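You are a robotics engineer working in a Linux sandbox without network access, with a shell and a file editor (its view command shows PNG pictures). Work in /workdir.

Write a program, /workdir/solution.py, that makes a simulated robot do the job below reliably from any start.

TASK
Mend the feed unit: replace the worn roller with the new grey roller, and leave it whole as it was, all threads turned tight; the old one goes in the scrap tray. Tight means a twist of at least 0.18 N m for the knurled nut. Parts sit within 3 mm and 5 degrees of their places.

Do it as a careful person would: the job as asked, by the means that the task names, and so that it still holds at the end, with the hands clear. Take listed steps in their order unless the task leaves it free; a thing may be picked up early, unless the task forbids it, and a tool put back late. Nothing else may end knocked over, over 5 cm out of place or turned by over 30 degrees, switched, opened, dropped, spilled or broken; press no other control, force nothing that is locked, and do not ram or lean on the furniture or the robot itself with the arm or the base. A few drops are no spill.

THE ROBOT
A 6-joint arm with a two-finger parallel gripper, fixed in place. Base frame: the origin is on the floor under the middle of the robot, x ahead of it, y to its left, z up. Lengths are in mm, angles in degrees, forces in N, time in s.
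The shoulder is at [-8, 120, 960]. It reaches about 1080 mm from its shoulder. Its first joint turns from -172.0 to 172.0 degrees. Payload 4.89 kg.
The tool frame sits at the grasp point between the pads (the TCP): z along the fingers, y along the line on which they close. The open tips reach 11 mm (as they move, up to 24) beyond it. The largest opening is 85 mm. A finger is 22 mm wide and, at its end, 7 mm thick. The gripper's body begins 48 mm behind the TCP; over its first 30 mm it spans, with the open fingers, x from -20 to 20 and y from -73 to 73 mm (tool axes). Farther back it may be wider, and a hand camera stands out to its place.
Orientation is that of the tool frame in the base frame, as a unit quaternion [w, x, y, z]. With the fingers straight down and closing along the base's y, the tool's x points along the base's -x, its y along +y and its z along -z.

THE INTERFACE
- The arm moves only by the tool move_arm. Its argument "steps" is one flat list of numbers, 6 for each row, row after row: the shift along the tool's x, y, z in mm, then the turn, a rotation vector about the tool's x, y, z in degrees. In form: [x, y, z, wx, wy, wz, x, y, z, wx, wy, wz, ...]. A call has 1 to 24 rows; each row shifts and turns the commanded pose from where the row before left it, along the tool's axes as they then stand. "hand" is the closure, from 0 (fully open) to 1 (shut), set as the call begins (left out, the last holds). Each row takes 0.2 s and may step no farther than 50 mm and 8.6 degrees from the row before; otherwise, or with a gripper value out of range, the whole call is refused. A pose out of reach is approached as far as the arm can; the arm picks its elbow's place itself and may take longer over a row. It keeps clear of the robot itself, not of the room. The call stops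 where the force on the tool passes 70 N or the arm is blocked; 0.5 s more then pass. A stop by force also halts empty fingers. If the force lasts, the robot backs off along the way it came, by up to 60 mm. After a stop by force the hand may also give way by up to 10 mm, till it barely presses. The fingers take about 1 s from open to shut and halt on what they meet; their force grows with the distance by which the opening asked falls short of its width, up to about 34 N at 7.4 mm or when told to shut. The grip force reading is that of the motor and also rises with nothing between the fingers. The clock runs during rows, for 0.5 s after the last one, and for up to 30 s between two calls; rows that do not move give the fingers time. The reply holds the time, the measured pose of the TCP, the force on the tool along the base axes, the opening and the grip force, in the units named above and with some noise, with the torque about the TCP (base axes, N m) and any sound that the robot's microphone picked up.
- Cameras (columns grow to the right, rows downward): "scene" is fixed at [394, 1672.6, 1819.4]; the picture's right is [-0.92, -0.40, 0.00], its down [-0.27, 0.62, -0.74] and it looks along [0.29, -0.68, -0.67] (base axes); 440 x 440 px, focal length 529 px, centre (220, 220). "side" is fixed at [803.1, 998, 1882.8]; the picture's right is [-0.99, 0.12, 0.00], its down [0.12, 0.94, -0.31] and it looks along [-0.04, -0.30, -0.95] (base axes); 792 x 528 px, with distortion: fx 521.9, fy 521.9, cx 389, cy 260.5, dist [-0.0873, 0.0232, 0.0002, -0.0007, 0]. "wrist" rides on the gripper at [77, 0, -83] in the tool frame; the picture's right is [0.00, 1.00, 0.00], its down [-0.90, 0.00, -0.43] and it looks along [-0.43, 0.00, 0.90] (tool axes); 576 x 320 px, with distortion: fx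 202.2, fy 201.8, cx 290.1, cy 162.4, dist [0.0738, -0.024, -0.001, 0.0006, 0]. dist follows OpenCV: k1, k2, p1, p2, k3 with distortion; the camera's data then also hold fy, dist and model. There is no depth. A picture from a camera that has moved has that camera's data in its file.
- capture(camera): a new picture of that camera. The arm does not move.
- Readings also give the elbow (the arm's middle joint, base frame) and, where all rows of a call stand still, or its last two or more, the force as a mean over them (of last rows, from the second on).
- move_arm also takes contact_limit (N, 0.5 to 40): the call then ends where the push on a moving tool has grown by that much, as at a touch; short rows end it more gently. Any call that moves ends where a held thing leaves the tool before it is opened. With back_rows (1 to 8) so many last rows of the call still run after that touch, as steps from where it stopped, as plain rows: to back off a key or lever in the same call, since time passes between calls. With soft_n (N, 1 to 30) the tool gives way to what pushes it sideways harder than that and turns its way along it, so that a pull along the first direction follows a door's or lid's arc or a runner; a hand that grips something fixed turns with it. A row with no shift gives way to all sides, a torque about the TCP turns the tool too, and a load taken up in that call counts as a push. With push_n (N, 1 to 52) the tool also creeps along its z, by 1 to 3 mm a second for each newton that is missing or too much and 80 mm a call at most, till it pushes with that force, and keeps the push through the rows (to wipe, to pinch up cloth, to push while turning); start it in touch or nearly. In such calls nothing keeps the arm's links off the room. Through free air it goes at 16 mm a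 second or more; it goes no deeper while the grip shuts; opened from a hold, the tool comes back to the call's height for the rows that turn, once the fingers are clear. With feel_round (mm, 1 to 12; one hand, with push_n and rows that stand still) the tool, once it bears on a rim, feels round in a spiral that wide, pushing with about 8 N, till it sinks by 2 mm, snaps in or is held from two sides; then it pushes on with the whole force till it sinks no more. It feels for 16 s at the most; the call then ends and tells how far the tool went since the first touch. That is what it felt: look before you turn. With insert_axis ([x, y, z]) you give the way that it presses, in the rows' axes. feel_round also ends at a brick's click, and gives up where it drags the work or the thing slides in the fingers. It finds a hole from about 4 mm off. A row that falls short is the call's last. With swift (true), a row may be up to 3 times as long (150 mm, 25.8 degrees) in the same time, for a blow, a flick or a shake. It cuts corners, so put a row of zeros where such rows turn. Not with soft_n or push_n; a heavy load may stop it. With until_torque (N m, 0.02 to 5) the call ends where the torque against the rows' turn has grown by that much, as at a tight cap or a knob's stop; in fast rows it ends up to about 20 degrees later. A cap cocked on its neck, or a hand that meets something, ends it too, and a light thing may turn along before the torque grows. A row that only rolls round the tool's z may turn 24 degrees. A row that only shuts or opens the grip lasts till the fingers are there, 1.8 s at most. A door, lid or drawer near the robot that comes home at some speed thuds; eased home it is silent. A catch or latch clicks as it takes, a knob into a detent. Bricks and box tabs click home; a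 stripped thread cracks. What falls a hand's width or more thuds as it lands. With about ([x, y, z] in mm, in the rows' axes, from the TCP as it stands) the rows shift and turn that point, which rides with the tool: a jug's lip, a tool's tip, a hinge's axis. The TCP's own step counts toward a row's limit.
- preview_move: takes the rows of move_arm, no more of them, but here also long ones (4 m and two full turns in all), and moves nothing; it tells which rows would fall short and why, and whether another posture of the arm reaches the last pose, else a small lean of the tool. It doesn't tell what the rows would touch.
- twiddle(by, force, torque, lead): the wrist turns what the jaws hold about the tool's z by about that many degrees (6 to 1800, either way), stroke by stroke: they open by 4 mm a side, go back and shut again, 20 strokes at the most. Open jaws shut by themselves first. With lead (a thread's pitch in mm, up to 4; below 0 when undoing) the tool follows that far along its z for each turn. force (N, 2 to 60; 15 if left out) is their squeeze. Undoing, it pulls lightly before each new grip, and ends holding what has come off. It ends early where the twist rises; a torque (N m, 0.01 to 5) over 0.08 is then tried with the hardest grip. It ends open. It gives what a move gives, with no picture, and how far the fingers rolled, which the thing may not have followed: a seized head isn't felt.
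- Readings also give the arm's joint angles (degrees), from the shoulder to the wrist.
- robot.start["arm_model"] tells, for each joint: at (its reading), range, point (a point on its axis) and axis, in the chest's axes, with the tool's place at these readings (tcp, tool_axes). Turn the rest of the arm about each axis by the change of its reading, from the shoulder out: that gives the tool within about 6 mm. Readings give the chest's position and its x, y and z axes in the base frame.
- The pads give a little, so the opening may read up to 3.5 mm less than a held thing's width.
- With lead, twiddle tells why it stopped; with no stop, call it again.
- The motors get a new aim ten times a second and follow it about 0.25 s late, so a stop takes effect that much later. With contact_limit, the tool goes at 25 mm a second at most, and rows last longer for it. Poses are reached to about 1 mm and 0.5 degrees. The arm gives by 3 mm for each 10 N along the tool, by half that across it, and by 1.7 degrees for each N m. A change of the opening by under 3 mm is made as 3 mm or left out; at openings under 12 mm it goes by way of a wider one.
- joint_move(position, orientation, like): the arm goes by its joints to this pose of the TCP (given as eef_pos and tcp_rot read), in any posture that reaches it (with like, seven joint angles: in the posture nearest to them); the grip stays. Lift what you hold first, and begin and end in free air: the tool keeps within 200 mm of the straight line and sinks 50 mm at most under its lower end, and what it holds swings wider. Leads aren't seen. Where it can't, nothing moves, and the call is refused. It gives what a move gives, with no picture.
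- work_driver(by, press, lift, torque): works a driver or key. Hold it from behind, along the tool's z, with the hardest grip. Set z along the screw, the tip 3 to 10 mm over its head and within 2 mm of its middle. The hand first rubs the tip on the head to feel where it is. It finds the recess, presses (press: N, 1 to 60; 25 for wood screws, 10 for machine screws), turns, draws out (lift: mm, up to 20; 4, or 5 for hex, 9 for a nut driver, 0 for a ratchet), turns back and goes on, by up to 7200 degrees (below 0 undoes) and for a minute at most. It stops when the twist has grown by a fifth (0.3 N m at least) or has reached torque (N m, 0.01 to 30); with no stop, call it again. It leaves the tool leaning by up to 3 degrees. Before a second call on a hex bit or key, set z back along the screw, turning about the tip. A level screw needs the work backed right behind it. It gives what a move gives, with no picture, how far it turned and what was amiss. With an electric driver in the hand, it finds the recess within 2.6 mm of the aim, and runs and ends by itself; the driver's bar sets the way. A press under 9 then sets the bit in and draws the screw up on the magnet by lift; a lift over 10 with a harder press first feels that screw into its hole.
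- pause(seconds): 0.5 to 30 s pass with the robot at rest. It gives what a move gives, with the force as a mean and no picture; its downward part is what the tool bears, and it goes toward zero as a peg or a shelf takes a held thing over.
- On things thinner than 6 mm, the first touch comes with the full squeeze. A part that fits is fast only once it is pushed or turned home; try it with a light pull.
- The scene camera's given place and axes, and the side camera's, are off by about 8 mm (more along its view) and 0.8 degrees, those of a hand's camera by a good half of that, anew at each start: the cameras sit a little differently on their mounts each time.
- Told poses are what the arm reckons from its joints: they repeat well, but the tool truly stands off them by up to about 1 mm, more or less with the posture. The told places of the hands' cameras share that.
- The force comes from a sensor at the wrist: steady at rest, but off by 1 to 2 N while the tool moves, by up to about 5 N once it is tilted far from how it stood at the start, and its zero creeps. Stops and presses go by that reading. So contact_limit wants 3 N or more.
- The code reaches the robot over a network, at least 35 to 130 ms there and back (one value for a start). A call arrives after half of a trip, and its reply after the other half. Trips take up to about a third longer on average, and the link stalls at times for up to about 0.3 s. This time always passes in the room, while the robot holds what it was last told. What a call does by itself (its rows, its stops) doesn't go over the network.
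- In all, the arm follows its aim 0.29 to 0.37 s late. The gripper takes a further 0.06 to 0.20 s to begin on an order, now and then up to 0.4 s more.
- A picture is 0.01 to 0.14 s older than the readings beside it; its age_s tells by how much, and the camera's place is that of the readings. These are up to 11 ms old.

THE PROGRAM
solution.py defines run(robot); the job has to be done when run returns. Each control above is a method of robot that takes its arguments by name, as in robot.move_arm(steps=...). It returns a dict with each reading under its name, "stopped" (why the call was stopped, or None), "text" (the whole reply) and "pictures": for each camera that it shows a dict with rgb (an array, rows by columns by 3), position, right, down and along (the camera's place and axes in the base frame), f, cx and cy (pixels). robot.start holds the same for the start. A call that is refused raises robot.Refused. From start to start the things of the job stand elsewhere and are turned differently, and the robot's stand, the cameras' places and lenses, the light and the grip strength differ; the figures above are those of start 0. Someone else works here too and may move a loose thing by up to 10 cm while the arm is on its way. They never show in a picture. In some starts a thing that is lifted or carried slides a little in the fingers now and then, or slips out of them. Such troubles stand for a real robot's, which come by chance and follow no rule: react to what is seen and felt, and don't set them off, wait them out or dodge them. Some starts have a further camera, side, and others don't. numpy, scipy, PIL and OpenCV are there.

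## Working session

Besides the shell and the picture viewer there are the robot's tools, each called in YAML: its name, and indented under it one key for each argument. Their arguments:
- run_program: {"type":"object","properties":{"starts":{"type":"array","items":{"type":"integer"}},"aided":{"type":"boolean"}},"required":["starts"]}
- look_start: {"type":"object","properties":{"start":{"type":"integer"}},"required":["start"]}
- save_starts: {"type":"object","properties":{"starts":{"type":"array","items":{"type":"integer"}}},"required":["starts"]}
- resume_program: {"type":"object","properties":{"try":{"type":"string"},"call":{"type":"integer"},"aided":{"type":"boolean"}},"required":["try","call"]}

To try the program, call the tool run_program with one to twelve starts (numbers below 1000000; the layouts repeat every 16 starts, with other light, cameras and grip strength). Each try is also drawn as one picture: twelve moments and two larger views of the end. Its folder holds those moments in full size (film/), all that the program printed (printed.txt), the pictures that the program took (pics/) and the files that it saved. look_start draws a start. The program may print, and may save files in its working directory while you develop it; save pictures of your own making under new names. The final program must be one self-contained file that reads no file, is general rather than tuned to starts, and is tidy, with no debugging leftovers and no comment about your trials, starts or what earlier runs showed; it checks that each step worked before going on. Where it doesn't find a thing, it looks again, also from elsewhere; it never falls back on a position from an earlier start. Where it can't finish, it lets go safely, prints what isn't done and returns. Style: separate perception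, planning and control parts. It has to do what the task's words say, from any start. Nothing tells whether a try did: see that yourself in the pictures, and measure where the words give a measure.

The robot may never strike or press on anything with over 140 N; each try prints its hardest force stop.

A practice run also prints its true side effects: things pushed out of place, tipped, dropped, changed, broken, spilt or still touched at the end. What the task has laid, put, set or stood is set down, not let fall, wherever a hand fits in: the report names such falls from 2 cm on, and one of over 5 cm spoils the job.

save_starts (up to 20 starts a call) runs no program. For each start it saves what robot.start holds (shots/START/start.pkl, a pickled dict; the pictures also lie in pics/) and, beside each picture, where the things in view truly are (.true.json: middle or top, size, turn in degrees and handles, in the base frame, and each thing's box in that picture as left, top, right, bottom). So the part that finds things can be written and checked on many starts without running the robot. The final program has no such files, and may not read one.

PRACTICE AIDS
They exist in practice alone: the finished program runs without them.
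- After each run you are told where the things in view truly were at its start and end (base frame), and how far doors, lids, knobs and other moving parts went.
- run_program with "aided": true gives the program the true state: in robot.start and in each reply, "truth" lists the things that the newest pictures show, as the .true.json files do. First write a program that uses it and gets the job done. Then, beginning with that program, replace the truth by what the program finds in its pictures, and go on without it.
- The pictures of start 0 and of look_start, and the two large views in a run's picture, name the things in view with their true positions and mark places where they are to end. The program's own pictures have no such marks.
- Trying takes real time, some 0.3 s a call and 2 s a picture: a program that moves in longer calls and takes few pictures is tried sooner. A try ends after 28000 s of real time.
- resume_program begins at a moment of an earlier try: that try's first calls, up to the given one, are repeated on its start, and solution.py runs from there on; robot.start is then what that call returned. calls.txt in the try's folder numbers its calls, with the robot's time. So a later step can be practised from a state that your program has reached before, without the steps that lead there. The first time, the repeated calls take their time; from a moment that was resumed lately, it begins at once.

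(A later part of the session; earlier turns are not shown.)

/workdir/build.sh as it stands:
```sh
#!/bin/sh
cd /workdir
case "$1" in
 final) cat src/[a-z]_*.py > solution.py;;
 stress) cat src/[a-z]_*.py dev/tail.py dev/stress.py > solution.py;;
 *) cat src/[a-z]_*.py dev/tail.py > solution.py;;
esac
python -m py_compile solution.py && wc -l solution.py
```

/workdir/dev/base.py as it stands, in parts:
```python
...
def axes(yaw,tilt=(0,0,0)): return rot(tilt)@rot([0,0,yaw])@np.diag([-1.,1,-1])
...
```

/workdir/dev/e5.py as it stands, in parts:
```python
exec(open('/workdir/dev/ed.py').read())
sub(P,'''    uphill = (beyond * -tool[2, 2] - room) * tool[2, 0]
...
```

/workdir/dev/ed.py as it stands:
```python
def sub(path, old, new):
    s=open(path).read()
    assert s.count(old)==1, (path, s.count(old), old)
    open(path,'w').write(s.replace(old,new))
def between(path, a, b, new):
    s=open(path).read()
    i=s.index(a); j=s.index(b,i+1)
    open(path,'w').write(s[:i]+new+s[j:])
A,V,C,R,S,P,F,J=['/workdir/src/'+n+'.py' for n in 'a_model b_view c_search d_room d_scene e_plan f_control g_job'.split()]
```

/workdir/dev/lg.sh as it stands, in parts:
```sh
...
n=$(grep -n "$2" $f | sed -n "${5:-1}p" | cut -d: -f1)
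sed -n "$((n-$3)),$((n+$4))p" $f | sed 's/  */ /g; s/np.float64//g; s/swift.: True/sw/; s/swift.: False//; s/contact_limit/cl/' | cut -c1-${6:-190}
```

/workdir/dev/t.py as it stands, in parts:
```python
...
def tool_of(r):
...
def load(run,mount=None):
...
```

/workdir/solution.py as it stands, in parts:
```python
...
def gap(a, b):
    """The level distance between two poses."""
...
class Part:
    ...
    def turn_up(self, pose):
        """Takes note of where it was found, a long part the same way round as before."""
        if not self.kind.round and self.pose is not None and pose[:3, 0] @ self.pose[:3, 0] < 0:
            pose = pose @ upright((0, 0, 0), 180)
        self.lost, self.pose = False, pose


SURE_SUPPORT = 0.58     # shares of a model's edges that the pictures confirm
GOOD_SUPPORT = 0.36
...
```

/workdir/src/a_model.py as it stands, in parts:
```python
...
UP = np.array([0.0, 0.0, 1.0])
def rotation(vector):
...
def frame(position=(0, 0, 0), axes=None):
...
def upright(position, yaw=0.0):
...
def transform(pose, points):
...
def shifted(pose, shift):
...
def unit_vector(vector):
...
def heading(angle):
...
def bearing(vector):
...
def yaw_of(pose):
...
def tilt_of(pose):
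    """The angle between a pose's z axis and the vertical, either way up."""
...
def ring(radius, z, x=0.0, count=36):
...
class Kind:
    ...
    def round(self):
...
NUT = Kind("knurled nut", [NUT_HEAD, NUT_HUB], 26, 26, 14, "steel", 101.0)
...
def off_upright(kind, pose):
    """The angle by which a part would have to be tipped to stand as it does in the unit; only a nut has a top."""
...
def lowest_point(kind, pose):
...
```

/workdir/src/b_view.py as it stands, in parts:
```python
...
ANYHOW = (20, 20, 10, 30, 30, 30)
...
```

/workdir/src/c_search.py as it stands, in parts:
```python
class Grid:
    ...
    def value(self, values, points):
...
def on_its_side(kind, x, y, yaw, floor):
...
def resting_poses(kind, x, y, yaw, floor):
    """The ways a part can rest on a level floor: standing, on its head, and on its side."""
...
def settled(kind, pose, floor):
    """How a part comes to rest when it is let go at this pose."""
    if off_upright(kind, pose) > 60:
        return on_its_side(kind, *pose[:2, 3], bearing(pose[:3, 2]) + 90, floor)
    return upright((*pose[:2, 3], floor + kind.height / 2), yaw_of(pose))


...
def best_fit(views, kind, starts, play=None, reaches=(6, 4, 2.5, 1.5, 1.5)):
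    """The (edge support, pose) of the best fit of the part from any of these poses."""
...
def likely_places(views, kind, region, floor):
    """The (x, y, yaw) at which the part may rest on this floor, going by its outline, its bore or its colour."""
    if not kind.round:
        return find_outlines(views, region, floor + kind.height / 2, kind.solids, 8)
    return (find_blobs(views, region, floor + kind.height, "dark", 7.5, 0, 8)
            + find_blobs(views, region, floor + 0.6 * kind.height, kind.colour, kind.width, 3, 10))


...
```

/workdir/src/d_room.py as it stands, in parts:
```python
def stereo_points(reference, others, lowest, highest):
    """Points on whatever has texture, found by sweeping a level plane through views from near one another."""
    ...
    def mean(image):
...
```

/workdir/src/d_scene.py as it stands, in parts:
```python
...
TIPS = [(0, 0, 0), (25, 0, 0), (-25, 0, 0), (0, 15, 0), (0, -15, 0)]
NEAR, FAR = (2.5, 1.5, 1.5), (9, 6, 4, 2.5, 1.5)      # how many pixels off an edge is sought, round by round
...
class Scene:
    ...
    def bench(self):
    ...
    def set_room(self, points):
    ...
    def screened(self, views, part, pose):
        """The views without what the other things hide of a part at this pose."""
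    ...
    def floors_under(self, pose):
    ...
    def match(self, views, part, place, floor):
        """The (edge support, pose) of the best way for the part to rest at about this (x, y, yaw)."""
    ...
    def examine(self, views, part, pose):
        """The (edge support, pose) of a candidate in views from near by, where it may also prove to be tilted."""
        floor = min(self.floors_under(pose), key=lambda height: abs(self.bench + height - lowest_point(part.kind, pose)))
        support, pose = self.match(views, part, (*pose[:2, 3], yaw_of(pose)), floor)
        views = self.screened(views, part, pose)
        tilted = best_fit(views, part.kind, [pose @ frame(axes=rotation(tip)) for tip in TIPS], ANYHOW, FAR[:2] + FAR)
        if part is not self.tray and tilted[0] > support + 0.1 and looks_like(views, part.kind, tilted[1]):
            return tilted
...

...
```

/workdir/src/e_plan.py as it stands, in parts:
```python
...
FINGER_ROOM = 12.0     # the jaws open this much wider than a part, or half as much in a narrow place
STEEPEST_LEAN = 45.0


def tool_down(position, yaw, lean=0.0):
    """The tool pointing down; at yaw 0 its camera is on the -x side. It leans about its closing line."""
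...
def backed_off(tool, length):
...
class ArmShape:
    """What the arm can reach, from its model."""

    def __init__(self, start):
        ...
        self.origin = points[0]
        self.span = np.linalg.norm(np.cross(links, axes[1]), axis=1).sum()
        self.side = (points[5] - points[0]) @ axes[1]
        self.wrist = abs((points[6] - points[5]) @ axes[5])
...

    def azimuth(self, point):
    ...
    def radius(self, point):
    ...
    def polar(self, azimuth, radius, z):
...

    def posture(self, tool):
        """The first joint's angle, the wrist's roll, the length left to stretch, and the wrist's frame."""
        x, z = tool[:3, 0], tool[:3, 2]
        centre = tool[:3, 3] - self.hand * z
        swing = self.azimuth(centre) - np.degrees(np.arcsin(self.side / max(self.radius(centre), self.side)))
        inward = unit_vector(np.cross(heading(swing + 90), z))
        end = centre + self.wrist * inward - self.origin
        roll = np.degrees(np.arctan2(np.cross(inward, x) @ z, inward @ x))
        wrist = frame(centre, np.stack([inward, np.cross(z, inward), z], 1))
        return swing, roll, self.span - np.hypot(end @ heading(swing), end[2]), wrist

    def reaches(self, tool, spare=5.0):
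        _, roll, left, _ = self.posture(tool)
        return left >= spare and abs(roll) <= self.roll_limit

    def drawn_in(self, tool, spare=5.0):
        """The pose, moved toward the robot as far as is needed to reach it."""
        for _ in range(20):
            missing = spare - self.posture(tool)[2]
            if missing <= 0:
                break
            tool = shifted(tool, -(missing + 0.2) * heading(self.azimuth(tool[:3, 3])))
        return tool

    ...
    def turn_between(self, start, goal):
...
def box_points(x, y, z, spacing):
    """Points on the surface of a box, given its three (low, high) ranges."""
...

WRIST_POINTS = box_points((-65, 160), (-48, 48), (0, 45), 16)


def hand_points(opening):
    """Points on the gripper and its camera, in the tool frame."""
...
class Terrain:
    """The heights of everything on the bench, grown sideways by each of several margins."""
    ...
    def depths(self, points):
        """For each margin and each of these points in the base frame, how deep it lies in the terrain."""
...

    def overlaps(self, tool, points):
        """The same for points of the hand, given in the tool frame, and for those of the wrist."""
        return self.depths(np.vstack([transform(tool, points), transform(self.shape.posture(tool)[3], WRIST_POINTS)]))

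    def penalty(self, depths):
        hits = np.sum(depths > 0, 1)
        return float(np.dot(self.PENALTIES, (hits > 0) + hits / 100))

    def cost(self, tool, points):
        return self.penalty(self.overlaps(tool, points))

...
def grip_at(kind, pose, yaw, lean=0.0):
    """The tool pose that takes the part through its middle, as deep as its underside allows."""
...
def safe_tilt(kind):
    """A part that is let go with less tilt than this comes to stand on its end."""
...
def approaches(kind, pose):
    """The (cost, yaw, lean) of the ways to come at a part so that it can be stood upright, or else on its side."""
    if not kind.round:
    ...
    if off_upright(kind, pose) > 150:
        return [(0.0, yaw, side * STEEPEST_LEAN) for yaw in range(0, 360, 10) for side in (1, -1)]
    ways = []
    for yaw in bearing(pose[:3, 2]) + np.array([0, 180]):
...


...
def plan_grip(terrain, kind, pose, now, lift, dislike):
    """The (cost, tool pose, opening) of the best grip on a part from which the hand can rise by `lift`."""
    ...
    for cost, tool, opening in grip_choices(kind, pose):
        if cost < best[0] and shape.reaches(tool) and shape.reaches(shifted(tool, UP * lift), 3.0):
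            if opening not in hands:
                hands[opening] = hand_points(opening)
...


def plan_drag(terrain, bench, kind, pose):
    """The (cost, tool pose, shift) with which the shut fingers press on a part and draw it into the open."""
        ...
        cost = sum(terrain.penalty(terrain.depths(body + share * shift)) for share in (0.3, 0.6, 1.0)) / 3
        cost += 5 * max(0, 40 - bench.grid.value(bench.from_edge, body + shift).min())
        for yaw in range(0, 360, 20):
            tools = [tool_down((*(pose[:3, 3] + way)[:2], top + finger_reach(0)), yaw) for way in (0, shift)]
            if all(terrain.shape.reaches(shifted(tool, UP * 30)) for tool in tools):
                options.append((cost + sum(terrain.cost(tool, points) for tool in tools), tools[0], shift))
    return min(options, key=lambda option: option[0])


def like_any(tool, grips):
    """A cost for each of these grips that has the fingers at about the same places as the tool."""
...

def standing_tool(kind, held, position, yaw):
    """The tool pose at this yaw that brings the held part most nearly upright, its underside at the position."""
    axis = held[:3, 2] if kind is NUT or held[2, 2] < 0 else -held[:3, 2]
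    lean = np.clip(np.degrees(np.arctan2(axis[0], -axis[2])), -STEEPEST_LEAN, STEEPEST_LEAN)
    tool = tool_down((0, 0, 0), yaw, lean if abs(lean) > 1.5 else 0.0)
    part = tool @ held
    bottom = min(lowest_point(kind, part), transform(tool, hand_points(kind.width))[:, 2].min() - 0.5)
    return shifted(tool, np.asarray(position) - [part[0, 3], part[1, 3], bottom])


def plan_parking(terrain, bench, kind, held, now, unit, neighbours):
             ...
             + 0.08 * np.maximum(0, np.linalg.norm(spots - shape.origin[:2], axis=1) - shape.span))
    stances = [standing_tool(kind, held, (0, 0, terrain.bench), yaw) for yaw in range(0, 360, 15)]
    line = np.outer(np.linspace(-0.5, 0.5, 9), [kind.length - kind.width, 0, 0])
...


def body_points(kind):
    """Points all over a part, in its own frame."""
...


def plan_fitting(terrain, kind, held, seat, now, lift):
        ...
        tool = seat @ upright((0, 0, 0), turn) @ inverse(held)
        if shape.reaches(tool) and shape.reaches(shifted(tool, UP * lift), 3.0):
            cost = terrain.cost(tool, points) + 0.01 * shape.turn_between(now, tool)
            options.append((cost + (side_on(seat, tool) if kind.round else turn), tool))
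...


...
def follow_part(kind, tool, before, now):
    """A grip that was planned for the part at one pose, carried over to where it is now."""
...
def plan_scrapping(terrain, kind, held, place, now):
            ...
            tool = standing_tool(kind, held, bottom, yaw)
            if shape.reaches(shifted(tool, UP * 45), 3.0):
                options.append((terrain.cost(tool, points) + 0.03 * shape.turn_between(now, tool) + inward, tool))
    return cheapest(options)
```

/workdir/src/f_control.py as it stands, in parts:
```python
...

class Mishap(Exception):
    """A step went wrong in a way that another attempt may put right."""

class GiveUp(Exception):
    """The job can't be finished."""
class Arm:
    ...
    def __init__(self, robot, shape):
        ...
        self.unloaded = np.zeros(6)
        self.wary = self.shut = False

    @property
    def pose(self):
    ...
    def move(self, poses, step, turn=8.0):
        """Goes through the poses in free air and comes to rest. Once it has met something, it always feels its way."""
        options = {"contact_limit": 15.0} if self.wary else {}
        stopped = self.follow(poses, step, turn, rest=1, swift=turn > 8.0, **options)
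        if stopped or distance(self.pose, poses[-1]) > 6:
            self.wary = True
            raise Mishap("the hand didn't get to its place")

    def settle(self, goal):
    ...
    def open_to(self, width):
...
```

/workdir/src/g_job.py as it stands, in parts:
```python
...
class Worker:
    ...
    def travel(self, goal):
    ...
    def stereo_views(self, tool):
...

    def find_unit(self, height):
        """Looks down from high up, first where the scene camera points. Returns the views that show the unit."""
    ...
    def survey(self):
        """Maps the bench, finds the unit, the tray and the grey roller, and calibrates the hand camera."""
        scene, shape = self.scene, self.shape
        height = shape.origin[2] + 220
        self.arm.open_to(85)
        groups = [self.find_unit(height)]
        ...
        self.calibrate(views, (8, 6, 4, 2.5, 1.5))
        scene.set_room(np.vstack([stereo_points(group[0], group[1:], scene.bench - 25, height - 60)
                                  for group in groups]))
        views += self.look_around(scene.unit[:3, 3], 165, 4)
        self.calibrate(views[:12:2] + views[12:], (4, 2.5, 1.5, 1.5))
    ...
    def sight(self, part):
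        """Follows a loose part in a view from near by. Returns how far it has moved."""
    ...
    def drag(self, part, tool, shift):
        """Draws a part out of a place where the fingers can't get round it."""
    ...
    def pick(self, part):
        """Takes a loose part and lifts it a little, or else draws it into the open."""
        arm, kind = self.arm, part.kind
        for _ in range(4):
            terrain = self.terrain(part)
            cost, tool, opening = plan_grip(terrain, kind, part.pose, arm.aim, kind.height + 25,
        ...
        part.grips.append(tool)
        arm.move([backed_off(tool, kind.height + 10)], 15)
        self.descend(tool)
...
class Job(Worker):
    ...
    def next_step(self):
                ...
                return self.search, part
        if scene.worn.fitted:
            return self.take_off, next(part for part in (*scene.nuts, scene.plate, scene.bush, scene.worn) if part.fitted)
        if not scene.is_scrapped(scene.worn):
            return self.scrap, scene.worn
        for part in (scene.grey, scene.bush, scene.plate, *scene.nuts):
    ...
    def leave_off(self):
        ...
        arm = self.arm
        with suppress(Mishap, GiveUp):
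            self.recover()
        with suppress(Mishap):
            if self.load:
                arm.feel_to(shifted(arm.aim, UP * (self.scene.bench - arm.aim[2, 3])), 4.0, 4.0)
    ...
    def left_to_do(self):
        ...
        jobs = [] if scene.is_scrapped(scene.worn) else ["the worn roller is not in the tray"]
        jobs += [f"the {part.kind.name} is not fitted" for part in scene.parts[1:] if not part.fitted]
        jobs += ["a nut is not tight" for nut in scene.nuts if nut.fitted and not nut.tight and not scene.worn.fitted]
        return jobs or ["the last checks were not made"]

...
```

View /workdir/dev/v.png

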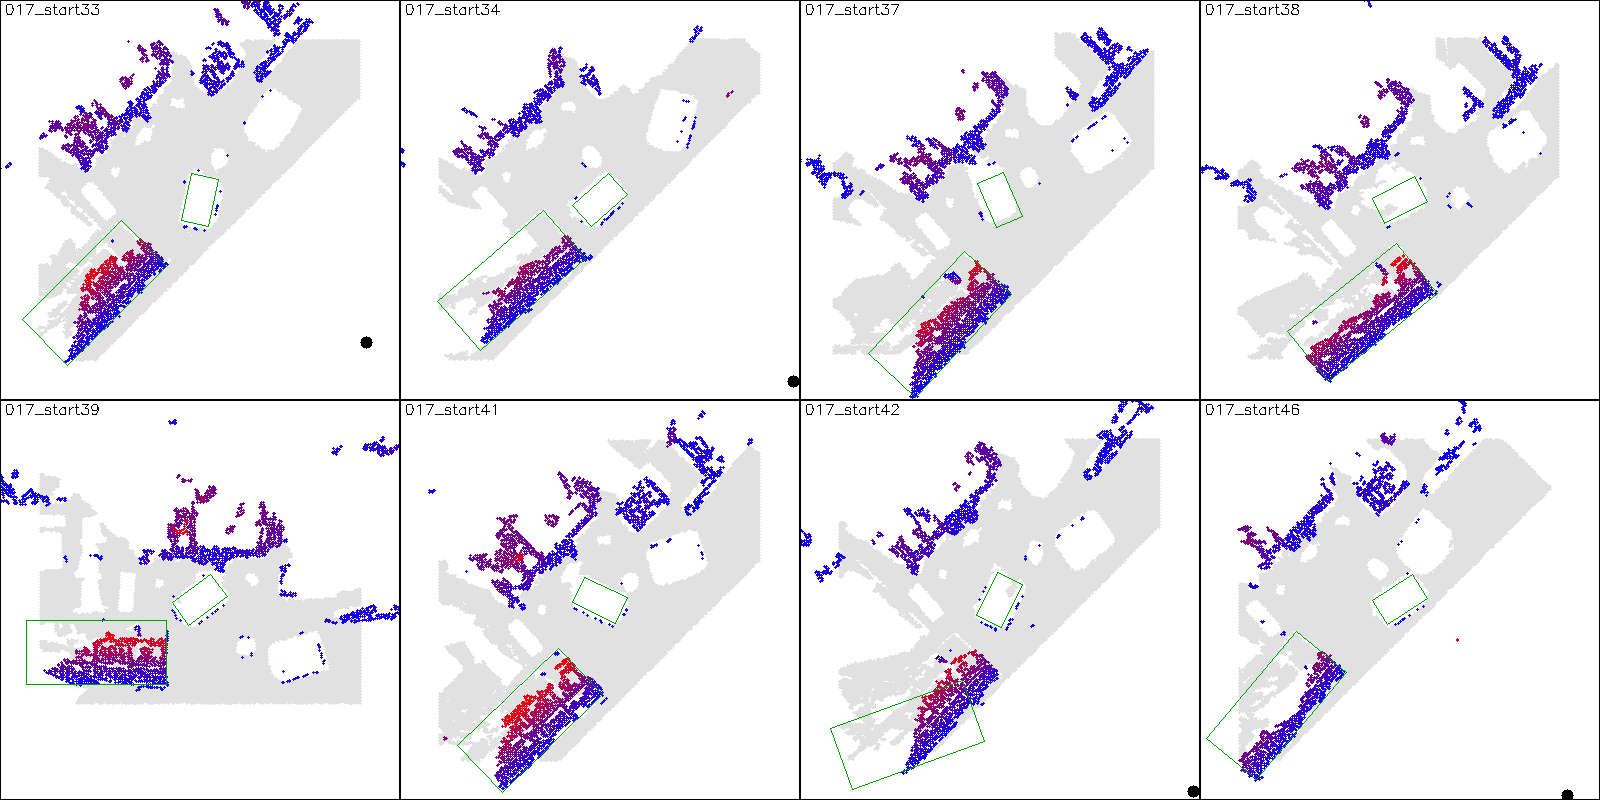

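```bash
cd /workdir && f=runs/017_start39/log.txt; grep -n "^ *[0-9]* *[0-9.]* *\(!\|= \(cand\|exam\|plan_grip\|grip\)\)" $f | grep -v "didn't get" | sed 's/  */ /g; s/np.float64//g' | cut -c1-200 | sed -n '14,60p'; cat runs/017_start39/printed.txt | sort | uniq -c
```

```text
275: 212 373.3 = plan_grip 13 [837.5 -195.7 837.2 y130.0 t0.0] 48.0 cpu 0.1
285: 220 387.7 = grip worn roller was [0.6 0.0 4.3 y0.0 t0.1] now [0.6 0.0 4.3 y0.0 t0.1] err [-0.7 -0.6 0.4] yaw -54.0 tilt 0 0.25/114
305: 229 406.1 = plan_grip 14 [695.5 -326.9 805.2 y-170.0 t0.0] 48.0 cpu 0.1
314: 236 414.4 = grip grey roller was [-0.2 0.0 4.8 y180.0 t0.1] now [-0.2 -0.3 4.8 y180.0 t0.1] err [ 0.1 -0.9 0.4] yaw 80.0 tilt 0 0.74/113
338: 249 441.1 = plan_grip 13 [736.3 -219.0 806.1 y160.0 t0.0] 34.0 cpu 0.0
348: 257 449.8 = grip brass bush was [-0.2 0.0 20.2 y180.0 t0.1] now [-0.1 -0.4 20.2 y180.0 t0.1] err [-0.4 -1. 0.4] yaw -65.0 tilt 0 0.85/64
354: 259 453.5 !! DROP brass bush [754.9 -215.2 832.5 y-22.6 t0.1] 4 18
357: 261 456.8 ! hover_over Mishap('dropped on purpose')
358: 261 456.8 ! put_on Mishap('dropped on purpose')
359: 261 456.8 ! fit Mishap('dropped on purpose')
374: 270 471.9 = candidates brass bush [('0.74', '[755.1 -218.6 786.4 y0.0 t0.0]', 'err [-0.9 -0.6 0.4] yaw -68.0 tilt 0')] cpu 1.1
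379: 270 471.9 = plan_grip 16 [755.1 -218.6 806.1 y-150.0 t0.0] 34.0 cpu 0.0
389: 278 482.6 = grip brass bush was [-0.5 -0.0 20.1 y180.0 t0.1] now [-0.6 -0.2 20.1 y180.0 t0.1] err [ 0.4 -0.6 0.4] yaw -68.0 tilt 0 0.85/67
396: 280 486.6 ! travel Mishap('it slipped out of the fingers')
397: 280 486.6 ! hover_over Mishap('it slipped out of the fingers')
398: 280 486.6 ! put_on Mishap('it slipped out of the fingers')
399: 280 486.6 ! fit Mishap('it slipped out of the fingers')
414: 289 500.9 = candidates brass bush [('0.53', '[719.1 -148.1 791.4 y-19.5 t90.0]', 'err [-0.9 -0.1 0.4] yaw 159.0 tilt 90')] cpu 0.9
422: 295 509.8 = examine brass bush 0.58 [719.2 -148.3 791.4 y156.5 t90.0] up 90 err [-0.8 -0.3 0.4] yaw 159.0 tilt 90 0.32/77 0.58/92 0.57/95 0.59/96 0.58/96 0.58/96 0.57/96 0.58/96 cpu 0.4
427: 295 509.8 = plan_grip 13 [713.2 -162.1 806.9 y-113.5 t45.0] 34.0 cpu 0.0
432: 298 514.9 ! pick Mishap('the brass bush is not where it was')
433: 298 514.9 ! fetch Mishap('the brass bush is not where it was')
434: 298 514.9 ! fit Mishap('the brass bush is not where it was')
448: 306 527.7 = candidates brass bush [('0.59', '[719.4 -148.6 791.4 y-18.8 t90.0]', 'err [-0.6 -0.6 0.4] yaw 159.0 tilt 90')] cpu 0.8
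453: 306 527.7 = plan_grip 13 [714.5 -162.9 806.9 y71.2 t45.0] 34.0 cpu 0.0
463: 314 537.4 = grip brass bush was [-0.3 -0.0 21.5 y0.0 t45.1] now [-0.3 -0.0 21.5 y0.0 t45.1] err [-0.6 -0.8 0.4] yaw 159.0 tilt 90 0.34/53
559: 335 593.4 = candidates brass bush [('0.69', '[813.0 -39.1 786.4 y0.0 t0.0]', 'err [-1. -1.1 0.4] yaw -132.0 tilt 180'), ('0.28', '[1013.6 90.2 791.4 y-5.0 t90.0]', 'err [199.6 128.2 5.4] yaw -132
564: 335 593.4 = plan_grip 84 [816.6 -41.2 807.8 y-30.0 t18.0] 34.0 cpu 0.6
574: 343 609.3 = grip brass bush was [1.6 -0.0 21.6 y0.0 t18.0] now [2.2 -0.1 21.4 y-0.0 t18.0] err [-1.1 -0.4 0.4] yaw -132.0 tilt 180 0.64/59
590: 349 619.0 = plan_grip 81 [817.3 -42.1 807.8 y-30.0 t18.0] 34.0 cpu 0.5
600: 357 626.8 = grip brass bush was [2.4 -0.0 21.9 y0.0 t18.0] now [2.5 -0.2 21.9 y-0.0 t18.0] err [-1. -0.4 0.4] yaw -133.0 tilt 180 0.68/60
616: 363 636.5 = plan_grip 81 [817.4 -42.5 807.8 y-30.0 t18.0] 34.0 cpu 0.5
627: 372 645.4 = grip brass bush was [3.5 -0.0 21.5 y0.0 t18.0] now [3.2 -0.2 21.6 y-0.0 t18.0] err [-1. 0.2 0.4] yaw -133.0 tilt 180 0.69/60
643: 378 655.5 = plan_grip 81 [827.9 -42.2 807.8 y-30.0 t18.0] 34.0 cpu 0.5
653: 386 663.5 = grip brass bush was [2.8 0.0 21.1 y0.0 t18.0] now [2.8 -0.3 21.1 y-0.0 t18.0] err [-0.2 -0.5 0.4] yaw -134.0 tilt 180 0.68/59
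669: 392 673.2 = plan_grip 81 [828.3 -41.9 807.8 y-30.0 t18.0] 34.0 cpu 0.5
679: 400 681.2 = grip brass bush was [1.9 0.0 21.7 y0.0 t18.0] now [1.8 -0.3 21.7 y-0.0 t18.0] err [-1.3 -0. 0.4] yaw -134.0 tilt 180 0.71/58
695: 406 690.9 = plan_grip 81 [828.9 -42.7 807.8 y-30.0 t18.0] 34.0 cpu 0.5
704: 413 697.7 = grip brass bush was [2.9 -0.0 21.8 y0.0 t18.0] now [2.9 -0.2 21.8 y-0.0 t18.0] err [-1. 0.2 0.4] yaw -134.0 tilt 180 0.74/60
720: 419 707.6 = plan_grip 81 [828.4 -42.1 807.8 y-30.0 t18.0] 34.0 cpu 0.5
731: 428 716.3 = grip brass bush was [2.8 0.0 22.0 y0.0 t17.9] now [2.4 -0.3 22.1 y-0.0 t17.9] err [-0.9 -0.3 0.4] yaw -135.0 tilt 180 0.70/59
747: 434 726.0 = plan_grip 81 [828.8 -41.7 807.8 y-30.0 t18.0] 34.0 cpu 0.5
756: 441 732.7 = grip brass bush was [2.4 -0.0 21.7 y0.0 t17.9] now [2.4 -0.4 21.7 y-0.0 t17.9] err [-0.7 0.7 0.4] yaw -135.0 tilt 180 0.68/59
772: 447 742.5 = plan_grip 81 [829.0 -41.9 807.8 y-30.0 t18.0] 34.0 cpu 0.5
781: 454 749.3 = grip brass bush was [3.2 -0.0 22.0 y0.0 t17.9] now [3.1 -0.0 22.0 y0.0 t17.9] err [-0.7 -0.2 0.4] yaw -135.0 tilt 180 0.67/61
797: 460 758.9 = plan_grip 81 [828.7 -41.3 807.8 y-30.0 t18.0] 34.0 cpu 0.5
807: 468 766.7 = grip brass bush was [1.9 0.0 21.3 y0.0 t17.9] now [2.0 -0.1 21.3 y0.0 t17.9] err [-1. -0. 0.4] yaw -135.0 tilt 180 0.70/59
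      1 Stopped, since too much went wrong. Not done: the brass bush is not fitted; the bridge plate is not fitted; the knurled nut is not fitted; the knurled nut is not fitted.
      2 Trying again: dropped on purpose
      3 Trying again: it slipped out of the fingers
      1 Trying again: the brass bush is not where it was
      1 Trying again: the fingers missed the brass bush
      8 Trying again: the hand didn't get to its place
      1 sim 1457 real 1478 cpu 74 calls 963
```

```bash
cd /workdir && rm -rf src_bak3 && cp -r src src_bak3 && python - <<'E'
exec(open('dev/ed.py').read())
# ---- forearm model
sub(P,'''STEEPEST_LEAN = 45.0
''','''STEEPEST_LEAN = 45.0
LINK_UNDERSIDE = 46 * np.vstack([ring(np.cos(dip), -np.sin(dip), count=8) for dip in np.radians([0, 40, 75])])
''')
sub(P,'''    """What the arm can reach, from its model."""''','''    """What the arm can reach and where its links are, from its model."""''')
sub(P,'''        self.span = np.linalg.norm(np.cross(links, axes[1]), axis=1).sum()
''','''        self.upper_arm, self.forearm = np.linalg.norm(np.cross(links, axes[1]), axis=1)
        self.span = self.upper_arm + self.forearm
''')
between(P,'''    def posture(self, tool):''','''    def reaches(''','''    def posture(self, tool):
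        """The first joint's angle, the wrist's roll, the length left to stretch, and the wrist's last two joints."""
        x, z = tool[:3, 0], tool[:3, 2]
        centre = tool[:3, 3] - self.hand * z
        swing = self.azimuth(centre) - np.degrees(np.arcsin(self.side / max(self.radius(centre), self.side)))
        inward = unit_vector(np.cross(heading(swing + 90), z))
        corner = centre + self.wrist * inward
        roll = np.degrees(np.arctan2(np.cross(inward, x) @ z, inward @ x))
        stretch = np.hypot((corner - self.origin) @ heading(swing), corner[2] - self.origin[2])
        return swing, roll, self.span - stretch, (centre, corner)

    def link_points(self, tool):
        """Points on the underside of the wrist and of the forearm, with the elbow up."""
        swing, _, left, (centre, corner) = self.posture(tool)
        aside, stretch = heading(swing + 90), self.span - max(left, 1e-3)
        end = corner - self.side * aside
        bend = np.arccos((self.forearm ** 2 + stretch ** 2 - self.upper_arm ** 2) / (2 * self.forearm * stretch))
        elbow = end + self.forearm * rotation(aside * np.degrees(bend)) @ unit_vector(self.origin - end)
        links = [(centre + 70 * tool[:3, 2], centre, 3), (1.2 * centre - 0.2 * corner, corner, 5),
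                 (corner, end - 30 * aside, 6), (end, elbow, 12)]
        return (np.vstack([np.linspace(*link) for link in links])[:, None] + LINK_UNDERSIDE).reshape(-1, 3)

''')
sub(P,'''WRIST_POINTS = box_points((-65, 160), (-48, 48), (0, 45), 16)


''','')
between(P,'''    def overlaps(self, tool, points):''','''    def penalty(''','''    def overlaps(self, tool, points):
        """The same for points of the hand, given in the tool frame, and for those of the arm."""
        return self.depths(np.vstack([transform(tool, points), self.shape.link_points(tool)]))

    def admits(self, *tools, spare=3.0):
        """Whether the arm reaches all these poses with its links in free air; it can't feel with them."""
        return (all(self.shape.reaches(tool, spare) for tool in tools)
                and all(self.depths(self.shape.link_points(tool))[2].max() < 0 for tool in tools))

''')
sub(P,'''    if not kind.round:
        return [(3 * abs(lean), yaw_of(pose) + turn, lean) for turn in (0, 180) for lean in (0, -4, 4, -12, 12)]
''','''    if not kind.round:
        return [(3 * abs(lean), yaw_of(pose) + turn, lean) for turn in (0, 180) for lean in (0, -4, 4, -12, 12)
                if tilt_of(pose) < 60]
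''')
sub(P,'''        return [(0.0, yaw, side * STEEPEST_LEAN) for yaw in range(0, 360, 10) for side in (1, -1)]
''','''        return [(100 * (lean == 0), yaw, lean)
                for yaw in range(0, 360, 10) for lean in (STEEPEST_LEAN, 0, -STEEPEST_LEAN)]
''')
sub(P,'''    """The (cost, yaw, lean) of the ways to come at a part so that it can be stood upright, or else on its side."""''',
'''    """The (cost, yaw, lean) of the ways to come at a part; those that let it be stood upright cost least."""''')
sub(P,'''        if cost < best[0] and shape.reaches(tool) and shape.reaches(shifted(tool, UP * lift), 3.0):
''','''        if cost < best[0] and terrain.admits(tool, shifted(tool, UP * lift), backed_off(tool, lift)):
''')
sub(P,'''        cost += 5 * max(0, 40 - bench.grid.value(bench.from_edge, body + shift).min())
''','''        cost += 5 * max(0, 40 - bench.grid.value(bench.from_edge, body + shift).min())
        if not kind.round and tilt_of(pose) >= 60:
            cost += 10 * abs(shift @ pose[:3, 0])      # what stands on its edge is tipped over
''')
sub(P,'''            if all(terrain.shape.reaches(shifted(tool, UP * 30)) for tool in tools):
''','''            if terrain.admits(*tools, *(shifted(tool, UP * 30) for tool in tools)):
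''')
between(P,'''def standing_tool(''','''    tool = tool_down((0, 0, 0), yaw, lean if''','''def standing_tool(kind, held, position, yaw):
    """The tool pose at this yaw that rests the held part at the position: upright, or as near to that as it can."""
    axis = held[:3, 2] if kind is NUT or held[2, 2] < 0 else -held[:3, 2]
    off = np.degrees(np.arctan2(axis[0], -axis[2]))
    rest = next(angle for angle in (0, 90, 180) if abs(off) - angle <= STEEPEST_LEAN + safe_tilt(kind))
    lean = np.clip(off - np.sign(off) * rest, -STEEPEST_LEAN, STEEPEST_LEAN)
''')
between(P,'''    stances = [standing_tool(''','''def body_points(''','''    stances = [(standing_tool(kind, held, (0, 0, terrain.bench), yaw),
                grip_at(kind, upright((0, 0, terrain.bench + kind.height / 2)), yaw)) for yaw in range(0, 360, 15)]
    line = np.outer(np.linspace(-0.5, 0.5, 9), [kind.length - kind.width, 0, 0])
    best = (np.inf, None)
    for index in sorted(np.flatnonzero(usable & (inland > 45)), key=costs.__getitem__)[:400]:
        for stance in stances:
            if costs[index] >= best[0]:
                return best[1]
            tool, next_grip = (shifted(pose, np.append(spots[index], 0)) for pose in stance)
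            footprint = transform(tool @ held, line)
            if (bench.grid.value(bench.from_clutter, footprint).min() > kind.width / 2 + 6
                    and np.linalg.norm(footprint[:, None, :2] - neighbours[:, :2], axis=2).min() > kind.width / 2 + 30
                    and terrain.admits(tool, backed_off(tool, 60), shifted(next_grip, UP * 60), spare=15.0)):
                cost = max(terrain.cost(pose, points) for pose in (tool, next_grip))
                cost += costs[index] + 0.03 * shape.turn_between(now, tool)
                best = min(best, (cost, tool), key=lambda option: option[0])
    return best[1]


''')
sub(P,'''        if shape.reaches(tool) and shape.reaches(shifted(tool, UP * lift), 3.0):
            cost = terrain.cost(tool, points) + 0.01''','''        if shape.reaches(tool) and shape.reaches(shifted(tool, UP * lift), 3.0):
            cost = terrain.cost(tool, points) + 0.01''')
sub(P,'''            if shape.reaches(shifted(tool, UP * 45), 3.0):
''','''            if terrain.admits(tool, shifted(tool, UP * 45)):
''')
sub(C,'''    if off_upright(kind, pose) > 60:
        return on_its_side(kind, *pose[:2, 3], bearing(pose[:3, 2]) + 90, floor)
    return upright((*pose[:2, 3], floor + kind.height / 2), yaw_of(pose))
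''','''    if tilt_of(pose) > 60:
        return on_its_side(kind, *pose[:2, 3], bearing(pose[:3, 2]) + 90, floor)
    return resting_poses(kind, *pose[:2, 3], yaw_of(pose), floor)[int(off_upright(kind, pose) > 90)]
''')
between(S,'''        floor = min(self.floors_under(pose), key=''','''        if part is not self.tray and tilted[0]''','''        under = lowest_point(part.kind, pose) - self.bench
        floor = min(self.floors_under(pose), key=lambda height: abs(height - under))
        support, pose = self.match(views, part, (*pose[:2, 3], yaw_of(pose)), floor)
        views = self.screened(views, part, pose)
        starts = [pose @ frame(axes=rotation(tip)) for tip in TIPS]
        starts += resting_poses(part.kind, *pose[:2, 3], yaw_of(pose), self.bench + floor)[:2]
        tilted = best_fit(views, part.kind, starts, ANYHOW, FAR[:2] + FAR)
''')
# ---- blocked moves
sub(F,'''        self.wary = self.shut = False
''','''        self.shut = False
        self.bumps = 0
''')
sub(F,'''        options = {"contact_limit": 15.0} if self.wary else {}
''','''        options = {"contact_limit": 15.0} if self.bumps else {}
''')
sub(F,'''            self.wary = True
            raise Mishap("the hand didn't get to its place")
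''','''            self.bumps += 1
            raise (Mishap if self.bumps < MOST_BUMPS else GiveUp)("the hand didn't get to its place")
''')
sub(F,'''class Mishap(Exception):''','''MOST_BUMPS = 4


class Mishap(Exception):''')
# ---- survey of tall things
sub(J,'''        scene, shape = self.scene, self.shape
        height = shape.origin[2] + 220
''','''        scene, shape = self.scene, self.shape
        height = shape.origin[2] + 220
''')
sub(J,'''        scene.set_room(np.vstack([stereo_points(group[0], group[1:], scene.bench - 25, height - 60)
                                  for group in groups]))
''','''        points = [stereo_points(group[0], group[1:], scene.bench - 25, height - 60) for group in groups]
        scene.set_room(np.vstack(points + [self.tall_things(azimuth + swing, height + 160) for swing in (20, -15)]))
''')
sub(J,'''    def find_unit(self, height):''','''    def tall_things(self, azimuth, height):
        """Points on the upper parts of the tall things in this direction, seen from high up near the robot."""
        group = self.stereo_views(tool_down(self.shape.polar(azimuth, 480, height), azimuth))
        points = stereo_points(group[0], group[1:], self.scene.bench - 25, height - 180)
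        return points[points[:, 2] > self.scene.bench + 125]

    def find_unit(self, height):''')
# ---- pick: a grip counts as tried once the hand sets out for it
between(J,'''        arm, kind = self.arm, part.kind
        for _ in range(4):
            terrain = self.terrain(part)''','''        arm.move([backed_off(tool, kind.height + 10)], 15)''','''        arm, kind, tried = self.arm, part.kind, part.grips
        for _ in range(4):
            terrain = self.terrain(part)
            cost, tool, opening = plan_grip(terrain, kind, part.pose, arm.aim, kind.height + 25,
                                            lambda tool: like_any(tool, tried))
            if cost + 100 * len(tried) > Terrain.PENALTIES[0]:
                drag_cost, *drag = plan_drag(terrain, self.scene.map, kind, part.pose)
                if drag_cost < cost + 100 * len(tried):
                    return self.drag(part, *drag)
            if tool is None:
                raise GiveUp(f"the {kind.name} is out of reach")
            planned, part.grips = part.pose, tried + [tool]
            arm.open_to(opening)
            self.travel(backed_off(tool, kind.height + 25))
            if self.sight(part) < 8:
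                break
        tool = follow_part(kind, tool, planned, part.pose)
''')
sub(J,'''        with suppress(Mishap):
            if self.load:''','''        with suppress(Mishap, GiveUp):
            if self.load:''')
sub(J,'''        if scene.worn.fitted:
            return self.take_off, next(part for part in (*scene.nuts, scene.plate, scene.bush, scene.worn) if part.fitted)
''','''        if scene.worn.fitted:
            top_down = (*scene.nuts, scene.plate, scene.bush, scene.worn)
            return self.take_off, next(part for part in top_down if part.fitted)
''')
sub(J,'''        return jobs or ["the last checks were not made"]''','''        return list(dict.fromkeys(jobs)) or ["the last checks were not made"]''')
sub(J,'''f"the {part.kind.name} is not fitted"''','''f"a {part.kind.name} is not fitted"''')
E
awk 'length>120{print FILENAME": "FNR}' src/*.py; cat > dev/k1.py <<'E'
exec(open('/workdir/dev/t.py').read())
d=pickle.load(open('shots/0/start.pkl','rb')); sh=ArmShape(d); t=tool_of(d)
p=sh.link_points(t).reshape(-1,24,3); c=p[:,:8].mean(1); print(c.round()[[0,2,3,7,8,13,14,-1]], d['elbow'])
t=frame([673.3,671.5,866.8],Rotation.from_quat([0.906,0.158,0.386,-0.073]).as_matrix()); p=sh.link_points(t).reshape(-1,24,3); print(p[:,:8].mean(1).round()[[0,2,3,7,8,13,14,-1]])
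t0=time.time()
for i in range(1000): sh.link_points(t)
print(time.time()-t0)
E
python dev/k1.py; python dev/p1.py; python dev/t5.py
```

```text
[[ 484.  394. 1233.]
 [ 484.  394. 1303.]
 [ 502.  403. 1303.]
 [ 397.  344. 1303.]
 [ 397.  344. 1303.]
 [ 478.  201. 1303.]
 [ 463.  228. 1303.]
 [ 128.   38. 1378.]] [124.9, 45.0, 1378.0]
[[ 557.  628.  986.]
 [ 510.  610. 1034.]
 [ 520.  620. 1048.]
 [ 457.  560.  965.]
 [ 457.  560.  965.]
 [ 570.  441.  965.]
 [ 549.  463.  965.]
 [ 318.  244. 1193.]]
0.09710478782653809
015_start27 bridge plate [627 490 784.2 y-46 t0] grip 77 [652 463 805.8 y-46 t4] 36.0 0.1s drag 4 [627 490 812.6 y80 t0] [-32.89  11.97   0.  ] 0.4s
016_start42 bridge plate [588 538 783.3 y-33 t0] grip 674 [626 513 804.4 y147 t0] 30.0 0.3s drag 36 [588 538 811.7 y60 t0] [-35.   0.   0.] 0.4s
016_start46 brass bush [614 504 807.8 y-180 t0] grip 200 [605 503 829.8 y10 t30] 34.0 1.8s drag 88 [614 504 837.7 y-0 t0] [-32.89  11.97   0.  ] 0.4s
knurled nut off 180 grip 1 [503 414 805.8 y170 t45] 38.0 low 2.0 held [-5.9 -0.  21.5] 135 0.1s
   park [552 422 804.3 y135 t45] cost 0.0 off 90 fall 0.9 0.8s
knurled nut off 90 grip 18 [534 441 807.4 y135 t25] 38.0 low 2.0 held [ 0.   0.  16.5] 65 0.0s
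   park [547 428 804.3 y135 t45] cost 0.0 off 20 fall 4.3 0.3s
knurled nut off 0 grip 0 [539 436 804.9 y170 t0] 38.0 low 2.0 held [ 0.   0.  18.5] 0 0.1s
brass bush off 90 grip 11 [522 399 805.9 y120 t45] 34.0 low 2.0 held [ 0.3  0.  21.7] 45 0.0s
   park [537 432 804.4 y150 t45] cost 0.0 off 0 fall 3.9 0.9s
brass bush off 0 grip 0 [551 424 805.1 y170 t0] 34.0 low 2.0 held [ 0.   0.  19.7] 0 0.1s
grey roller off 90 grip 10 [521 408 805.2 y150 t45] 48.0 low 1.9 held [ 0.  0. 11.] 45 0.0s
   park [544 428 807.2 y150 t45] cost 0.0 off 0 fall 0.0 0.5s
grey roller off 0 grip 0 [551 424 804.2 y170 t0] 48.0 low 2.0 held [0.  0.  4.8] 0 0.1s
bridge plate off 12 grip 3 [514 412 815.5 y20 t0] 36.0 low 12.5 held [ 0.   0.  21.1] 12 0.0s
   park [547 426 805.3 y-30 t12] cost 0.0 off 0 fall 0.7 0.1s
bridge plate off 0 grip 0 [551 424 805.0 y150 t0] 36.0 low 2.0 held [ 0.   0.  21.1] 0 0.0s
0 [ 29.4  29.4 240.4] 29.5 29.4 draw 0 grip [726. 470. 805.] 0 0 held [0.  0.  4.8] 0 [-51. 129.] 4 945.0 scrap [837. 369. 809.] 39 945 0.3
1 [ 41.5  41.5 299.5] 41.5 41.5 draw 0 grip [606. 444. 805.] 0 0 held [0.  0.  4.8] 0 [-49. 131.] 4 945.0 scrap [720. 290. 809.] 36 945 0.3
2 [-14.6 -14.6 303.2] -14.6 -14.6 draw 0 grip [727. 600. 805.] 0 0 held [0.  0.  4.8] 0 [-49. 131.] 4 945.0 scrap [833. 364. 809.] 35 945 0.3
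3 [ 33.1  33.1 293.6] 33.1 33.1 draw 0 grip [686. 390. 805.] 0 0 held [0.  0.  4.8] 0 [-53. 127.] 4 945.0 scrap [742. 254. 809.] 39 945 0.3
4 [ 67.5  67.5 205. ] 67.6 67.6 draw 0 grip [656. 396. 805.] 0 0 held [0.  0.  4.8] 0 [-54. 126.] 4 945.0 scrap [775. 231. 809.] 29 945 0.3
5 [ 33.2  33.2 247.3] 33.2 33.2 draw 27 grip [674. 548. 805.] 0 0 held [0.  0.  4.8] 0 [-49. 131.] 4 945.0 scrap [774. 342. 809.] 32 945 0.3
6 [ 67.3  67.2 283.9] 67.3 67.2 draw 6 grip [641. 479. 805.] 0 0 held [0.  0.  4.8] 0 [-47. 133.] 4 945.0 scrap [801. 312. 809.] 41 945 0.3
7 [-72.1 -72.1 356.2] -72.1 -72.0 draw 0 grip [ 698. -326.  805.] 0 0 held [0.  0.  4.8] 0 [-112.   68.] 4 945.0 scrap [ 668. -477.  809.] 53 945 0.3
8 [ 36.7  36.7 273.7] 36.7 36.7 draw 27 grip [722. 508. 805.] 0 0 held [0.  0.  4.8] 0 [-54. 126.] 4 945.0 scrap [815. 303. 809.] 33 945 0.3
9 [  5.    5.  301.2] 5.0 5.0 draw 0 grip [753. 381. 805.] 0 0 held [0.  0.  4.8] 0 [-61. 119.] 4 945.0 scrap [822. 244. 809.] 33 945 0.3
10 [ 53.8  53.8 303.8] 53.9 53.9 draw 0 grip [769. 475. 805.] 0 0 held [0.  0.  4.8] 0 [-51. 129.] 4 945.0 scrap [803. 333. 809.] 41 945 0.3
11 [-15.4 -15.4 232. ] -15.4 -15.4 draw 0 grip [835. 507. 806.] 5 0 held [0.  0.  5.7] 5 [-52. 128.] 4 945.0 scrap [873. 360. 809.] 42 945 0.3
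12 [ 60.2  60.2 292.8] 60.2 60.2 draw 0 grip [692. 497. 805.] 0 0 held [0.  0.  4.8] 0 [-47. 133.] 4 945.0 scrap [831. 320. 809.] 36 945 0.3
13 [ 74.2  74.2 298. ] 74.2 74.2 draw 12 grip [704. 507. 805.] 0 0 held [0.  0.  4.8] 0 [-48. 132.] 4 945.0 scrap [758. 357. 809.] 38 945 0.3
14 [ 46.5  46.6 229.1] 46.5 46.6 draw 0 grip [737. 564. 805.] 0 0 held [0.  0.  4.8] 0 [-56. 124.] 4 945.0 scrap [810. 430. 809.] 34 945 0.3
15 [ 28.8  28.8 343.3] 28.8 28.8 draw 0 grip [725. 405. 805.] 0 0 held [0.  0.  4.8] 0 [-55. 125.] 4 945.0 scrap [772. 271. 809.] 37 945 0.3
817.0611767835844 133.98075 100.10664999999999 242.09889999999987 [ 60.1   0.  960.1]
```

```bash
cd /workdir && python - <<'E'
exec(open('dev/ed.py').read())
sub(J,'for swing in (20, -15)','for swing in (20, -20)')
sub(S,'''            pose = pose @ upright((0, 0, 0), 180)
        self.lost, self.pose = False, pose
''','''            pose = pose @ upright((0, 0, 0), 180)
        if self.pose is not None and gap(self.pose, pose) > 20:
            self.grips = []
        self.lost, self.pose = False, pose
''')
E
./build.sh stress && python dev/undef.py solution.py
```

```text
2300 solution.py
shadows z in ring
shadows x in ring
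shadows z in rounded_rectangle
shadows x in moved
shadows z in moved
shadows side in moved
unused local bore in turned
unused local radius in turned
unused local top in turned
shadows r in turned
shadows z in turned
shadows side in turned
unused local length in slab
unused local width in slab
unused local height in slab
unused local corner in slab
shadows side in slab
shadows x in slab
shadows r in slab
shadows stud in seat_offset
shadows stud in unit_solids
shadows x in project
shadows y in project
unused local half in hide_fingers
unused local tip in hide_fingers
shadows side in hide_fingers
shadows x in hide_fingers
shadows y in hide_fingers
shadows z in hide_fingers
shadows run in spread_along
unused local eye in visible_edges
shadows side in visible_edges
shadows z in look
shadows z in find_blobs
unused local band in find_blobs
unused local sector in find_blobs
shadows z in find_outlines
shadows side in find_outlines
unused local score in find_outlines
shadows x in on_its_side
shadows y in on_its_side
shadows x in resting_poses
shadows y in resting_poses
shadows x in search_unit
shadows y in search_unit
shadows field in enlarge
shadows z in in_fingers
shadows y in in_fingers
unused local bodies in screened
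unused local pose in floors_under
unused local others in candidates
shadows z in polar
shadows x in posture
shadows z in posture
unused local yaw0 in blend
unused local lean0 in blend
unused local yaw1 in blend
unused local lean1 in blend
shadows x in box_points
shadows y in box_points
shadows z in box_points
unused local spacing in box_points
unused local index in depths
shadows run in plan_route
shadows z in plan_route
shadows side in approaches
unused local cost in grip_choices
unused local tool in grip_choices
unused local way in grip_choices
unused local rate in grip_choices
unused local top in plan_drag
unused local yaw in plan_drag
unused local points in plan_strokes
unused local points in plan_outlooks
unused local swing in plan_outlooks
shadows stud in plan_draw
unused local terrain in plan_sliding
unused local seat in plan_sliding
unused local shift in plan_sliding
unused local points in plan_sliding
shadows x in pose
shadows y in pose
shadows z in pose
unused local step in follow
unused local turn in follow
shadows run in follow
unused local start in start_thread
shadows r in __init__
shadows r in move_arm
shadows x in move_arm
shadows y in move_arm
shadows z in move_arm
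shadows r in capture
unused local name in _err
shadows x in _err
shadows x in lambda
shadows r in g
shadows x in genexpr
shadows r in edge_support
shadows r in lambda
unused local r in lambda
unused local a in lambda
shadows r in lambda
unused local a in lambda
unused local s in lambda
shadows r in lambda
unused local v in lambda
shadows r in lambda
unused local v in lambda
unused local a in lambda
unused local s in lambda
shadows r in lambda
unused local v in lambda
unused local p in lambda
unused local a in lambda
unused local s in lambda
shadows r in lambda
unused local v in lambda
unused local a in lambda
shadows r in plan_grip
shadows r in track_held
shadows r in measure_held
long 2207 310
long 2215 162
long 2216 151
long 2245 213
long 2246 174
long 2247 130
long 2250 137
long 2251 151
long 2254 141
long 2257 162
long 2260 137
long 2271 197
long 2277 155
long 2278 150
```

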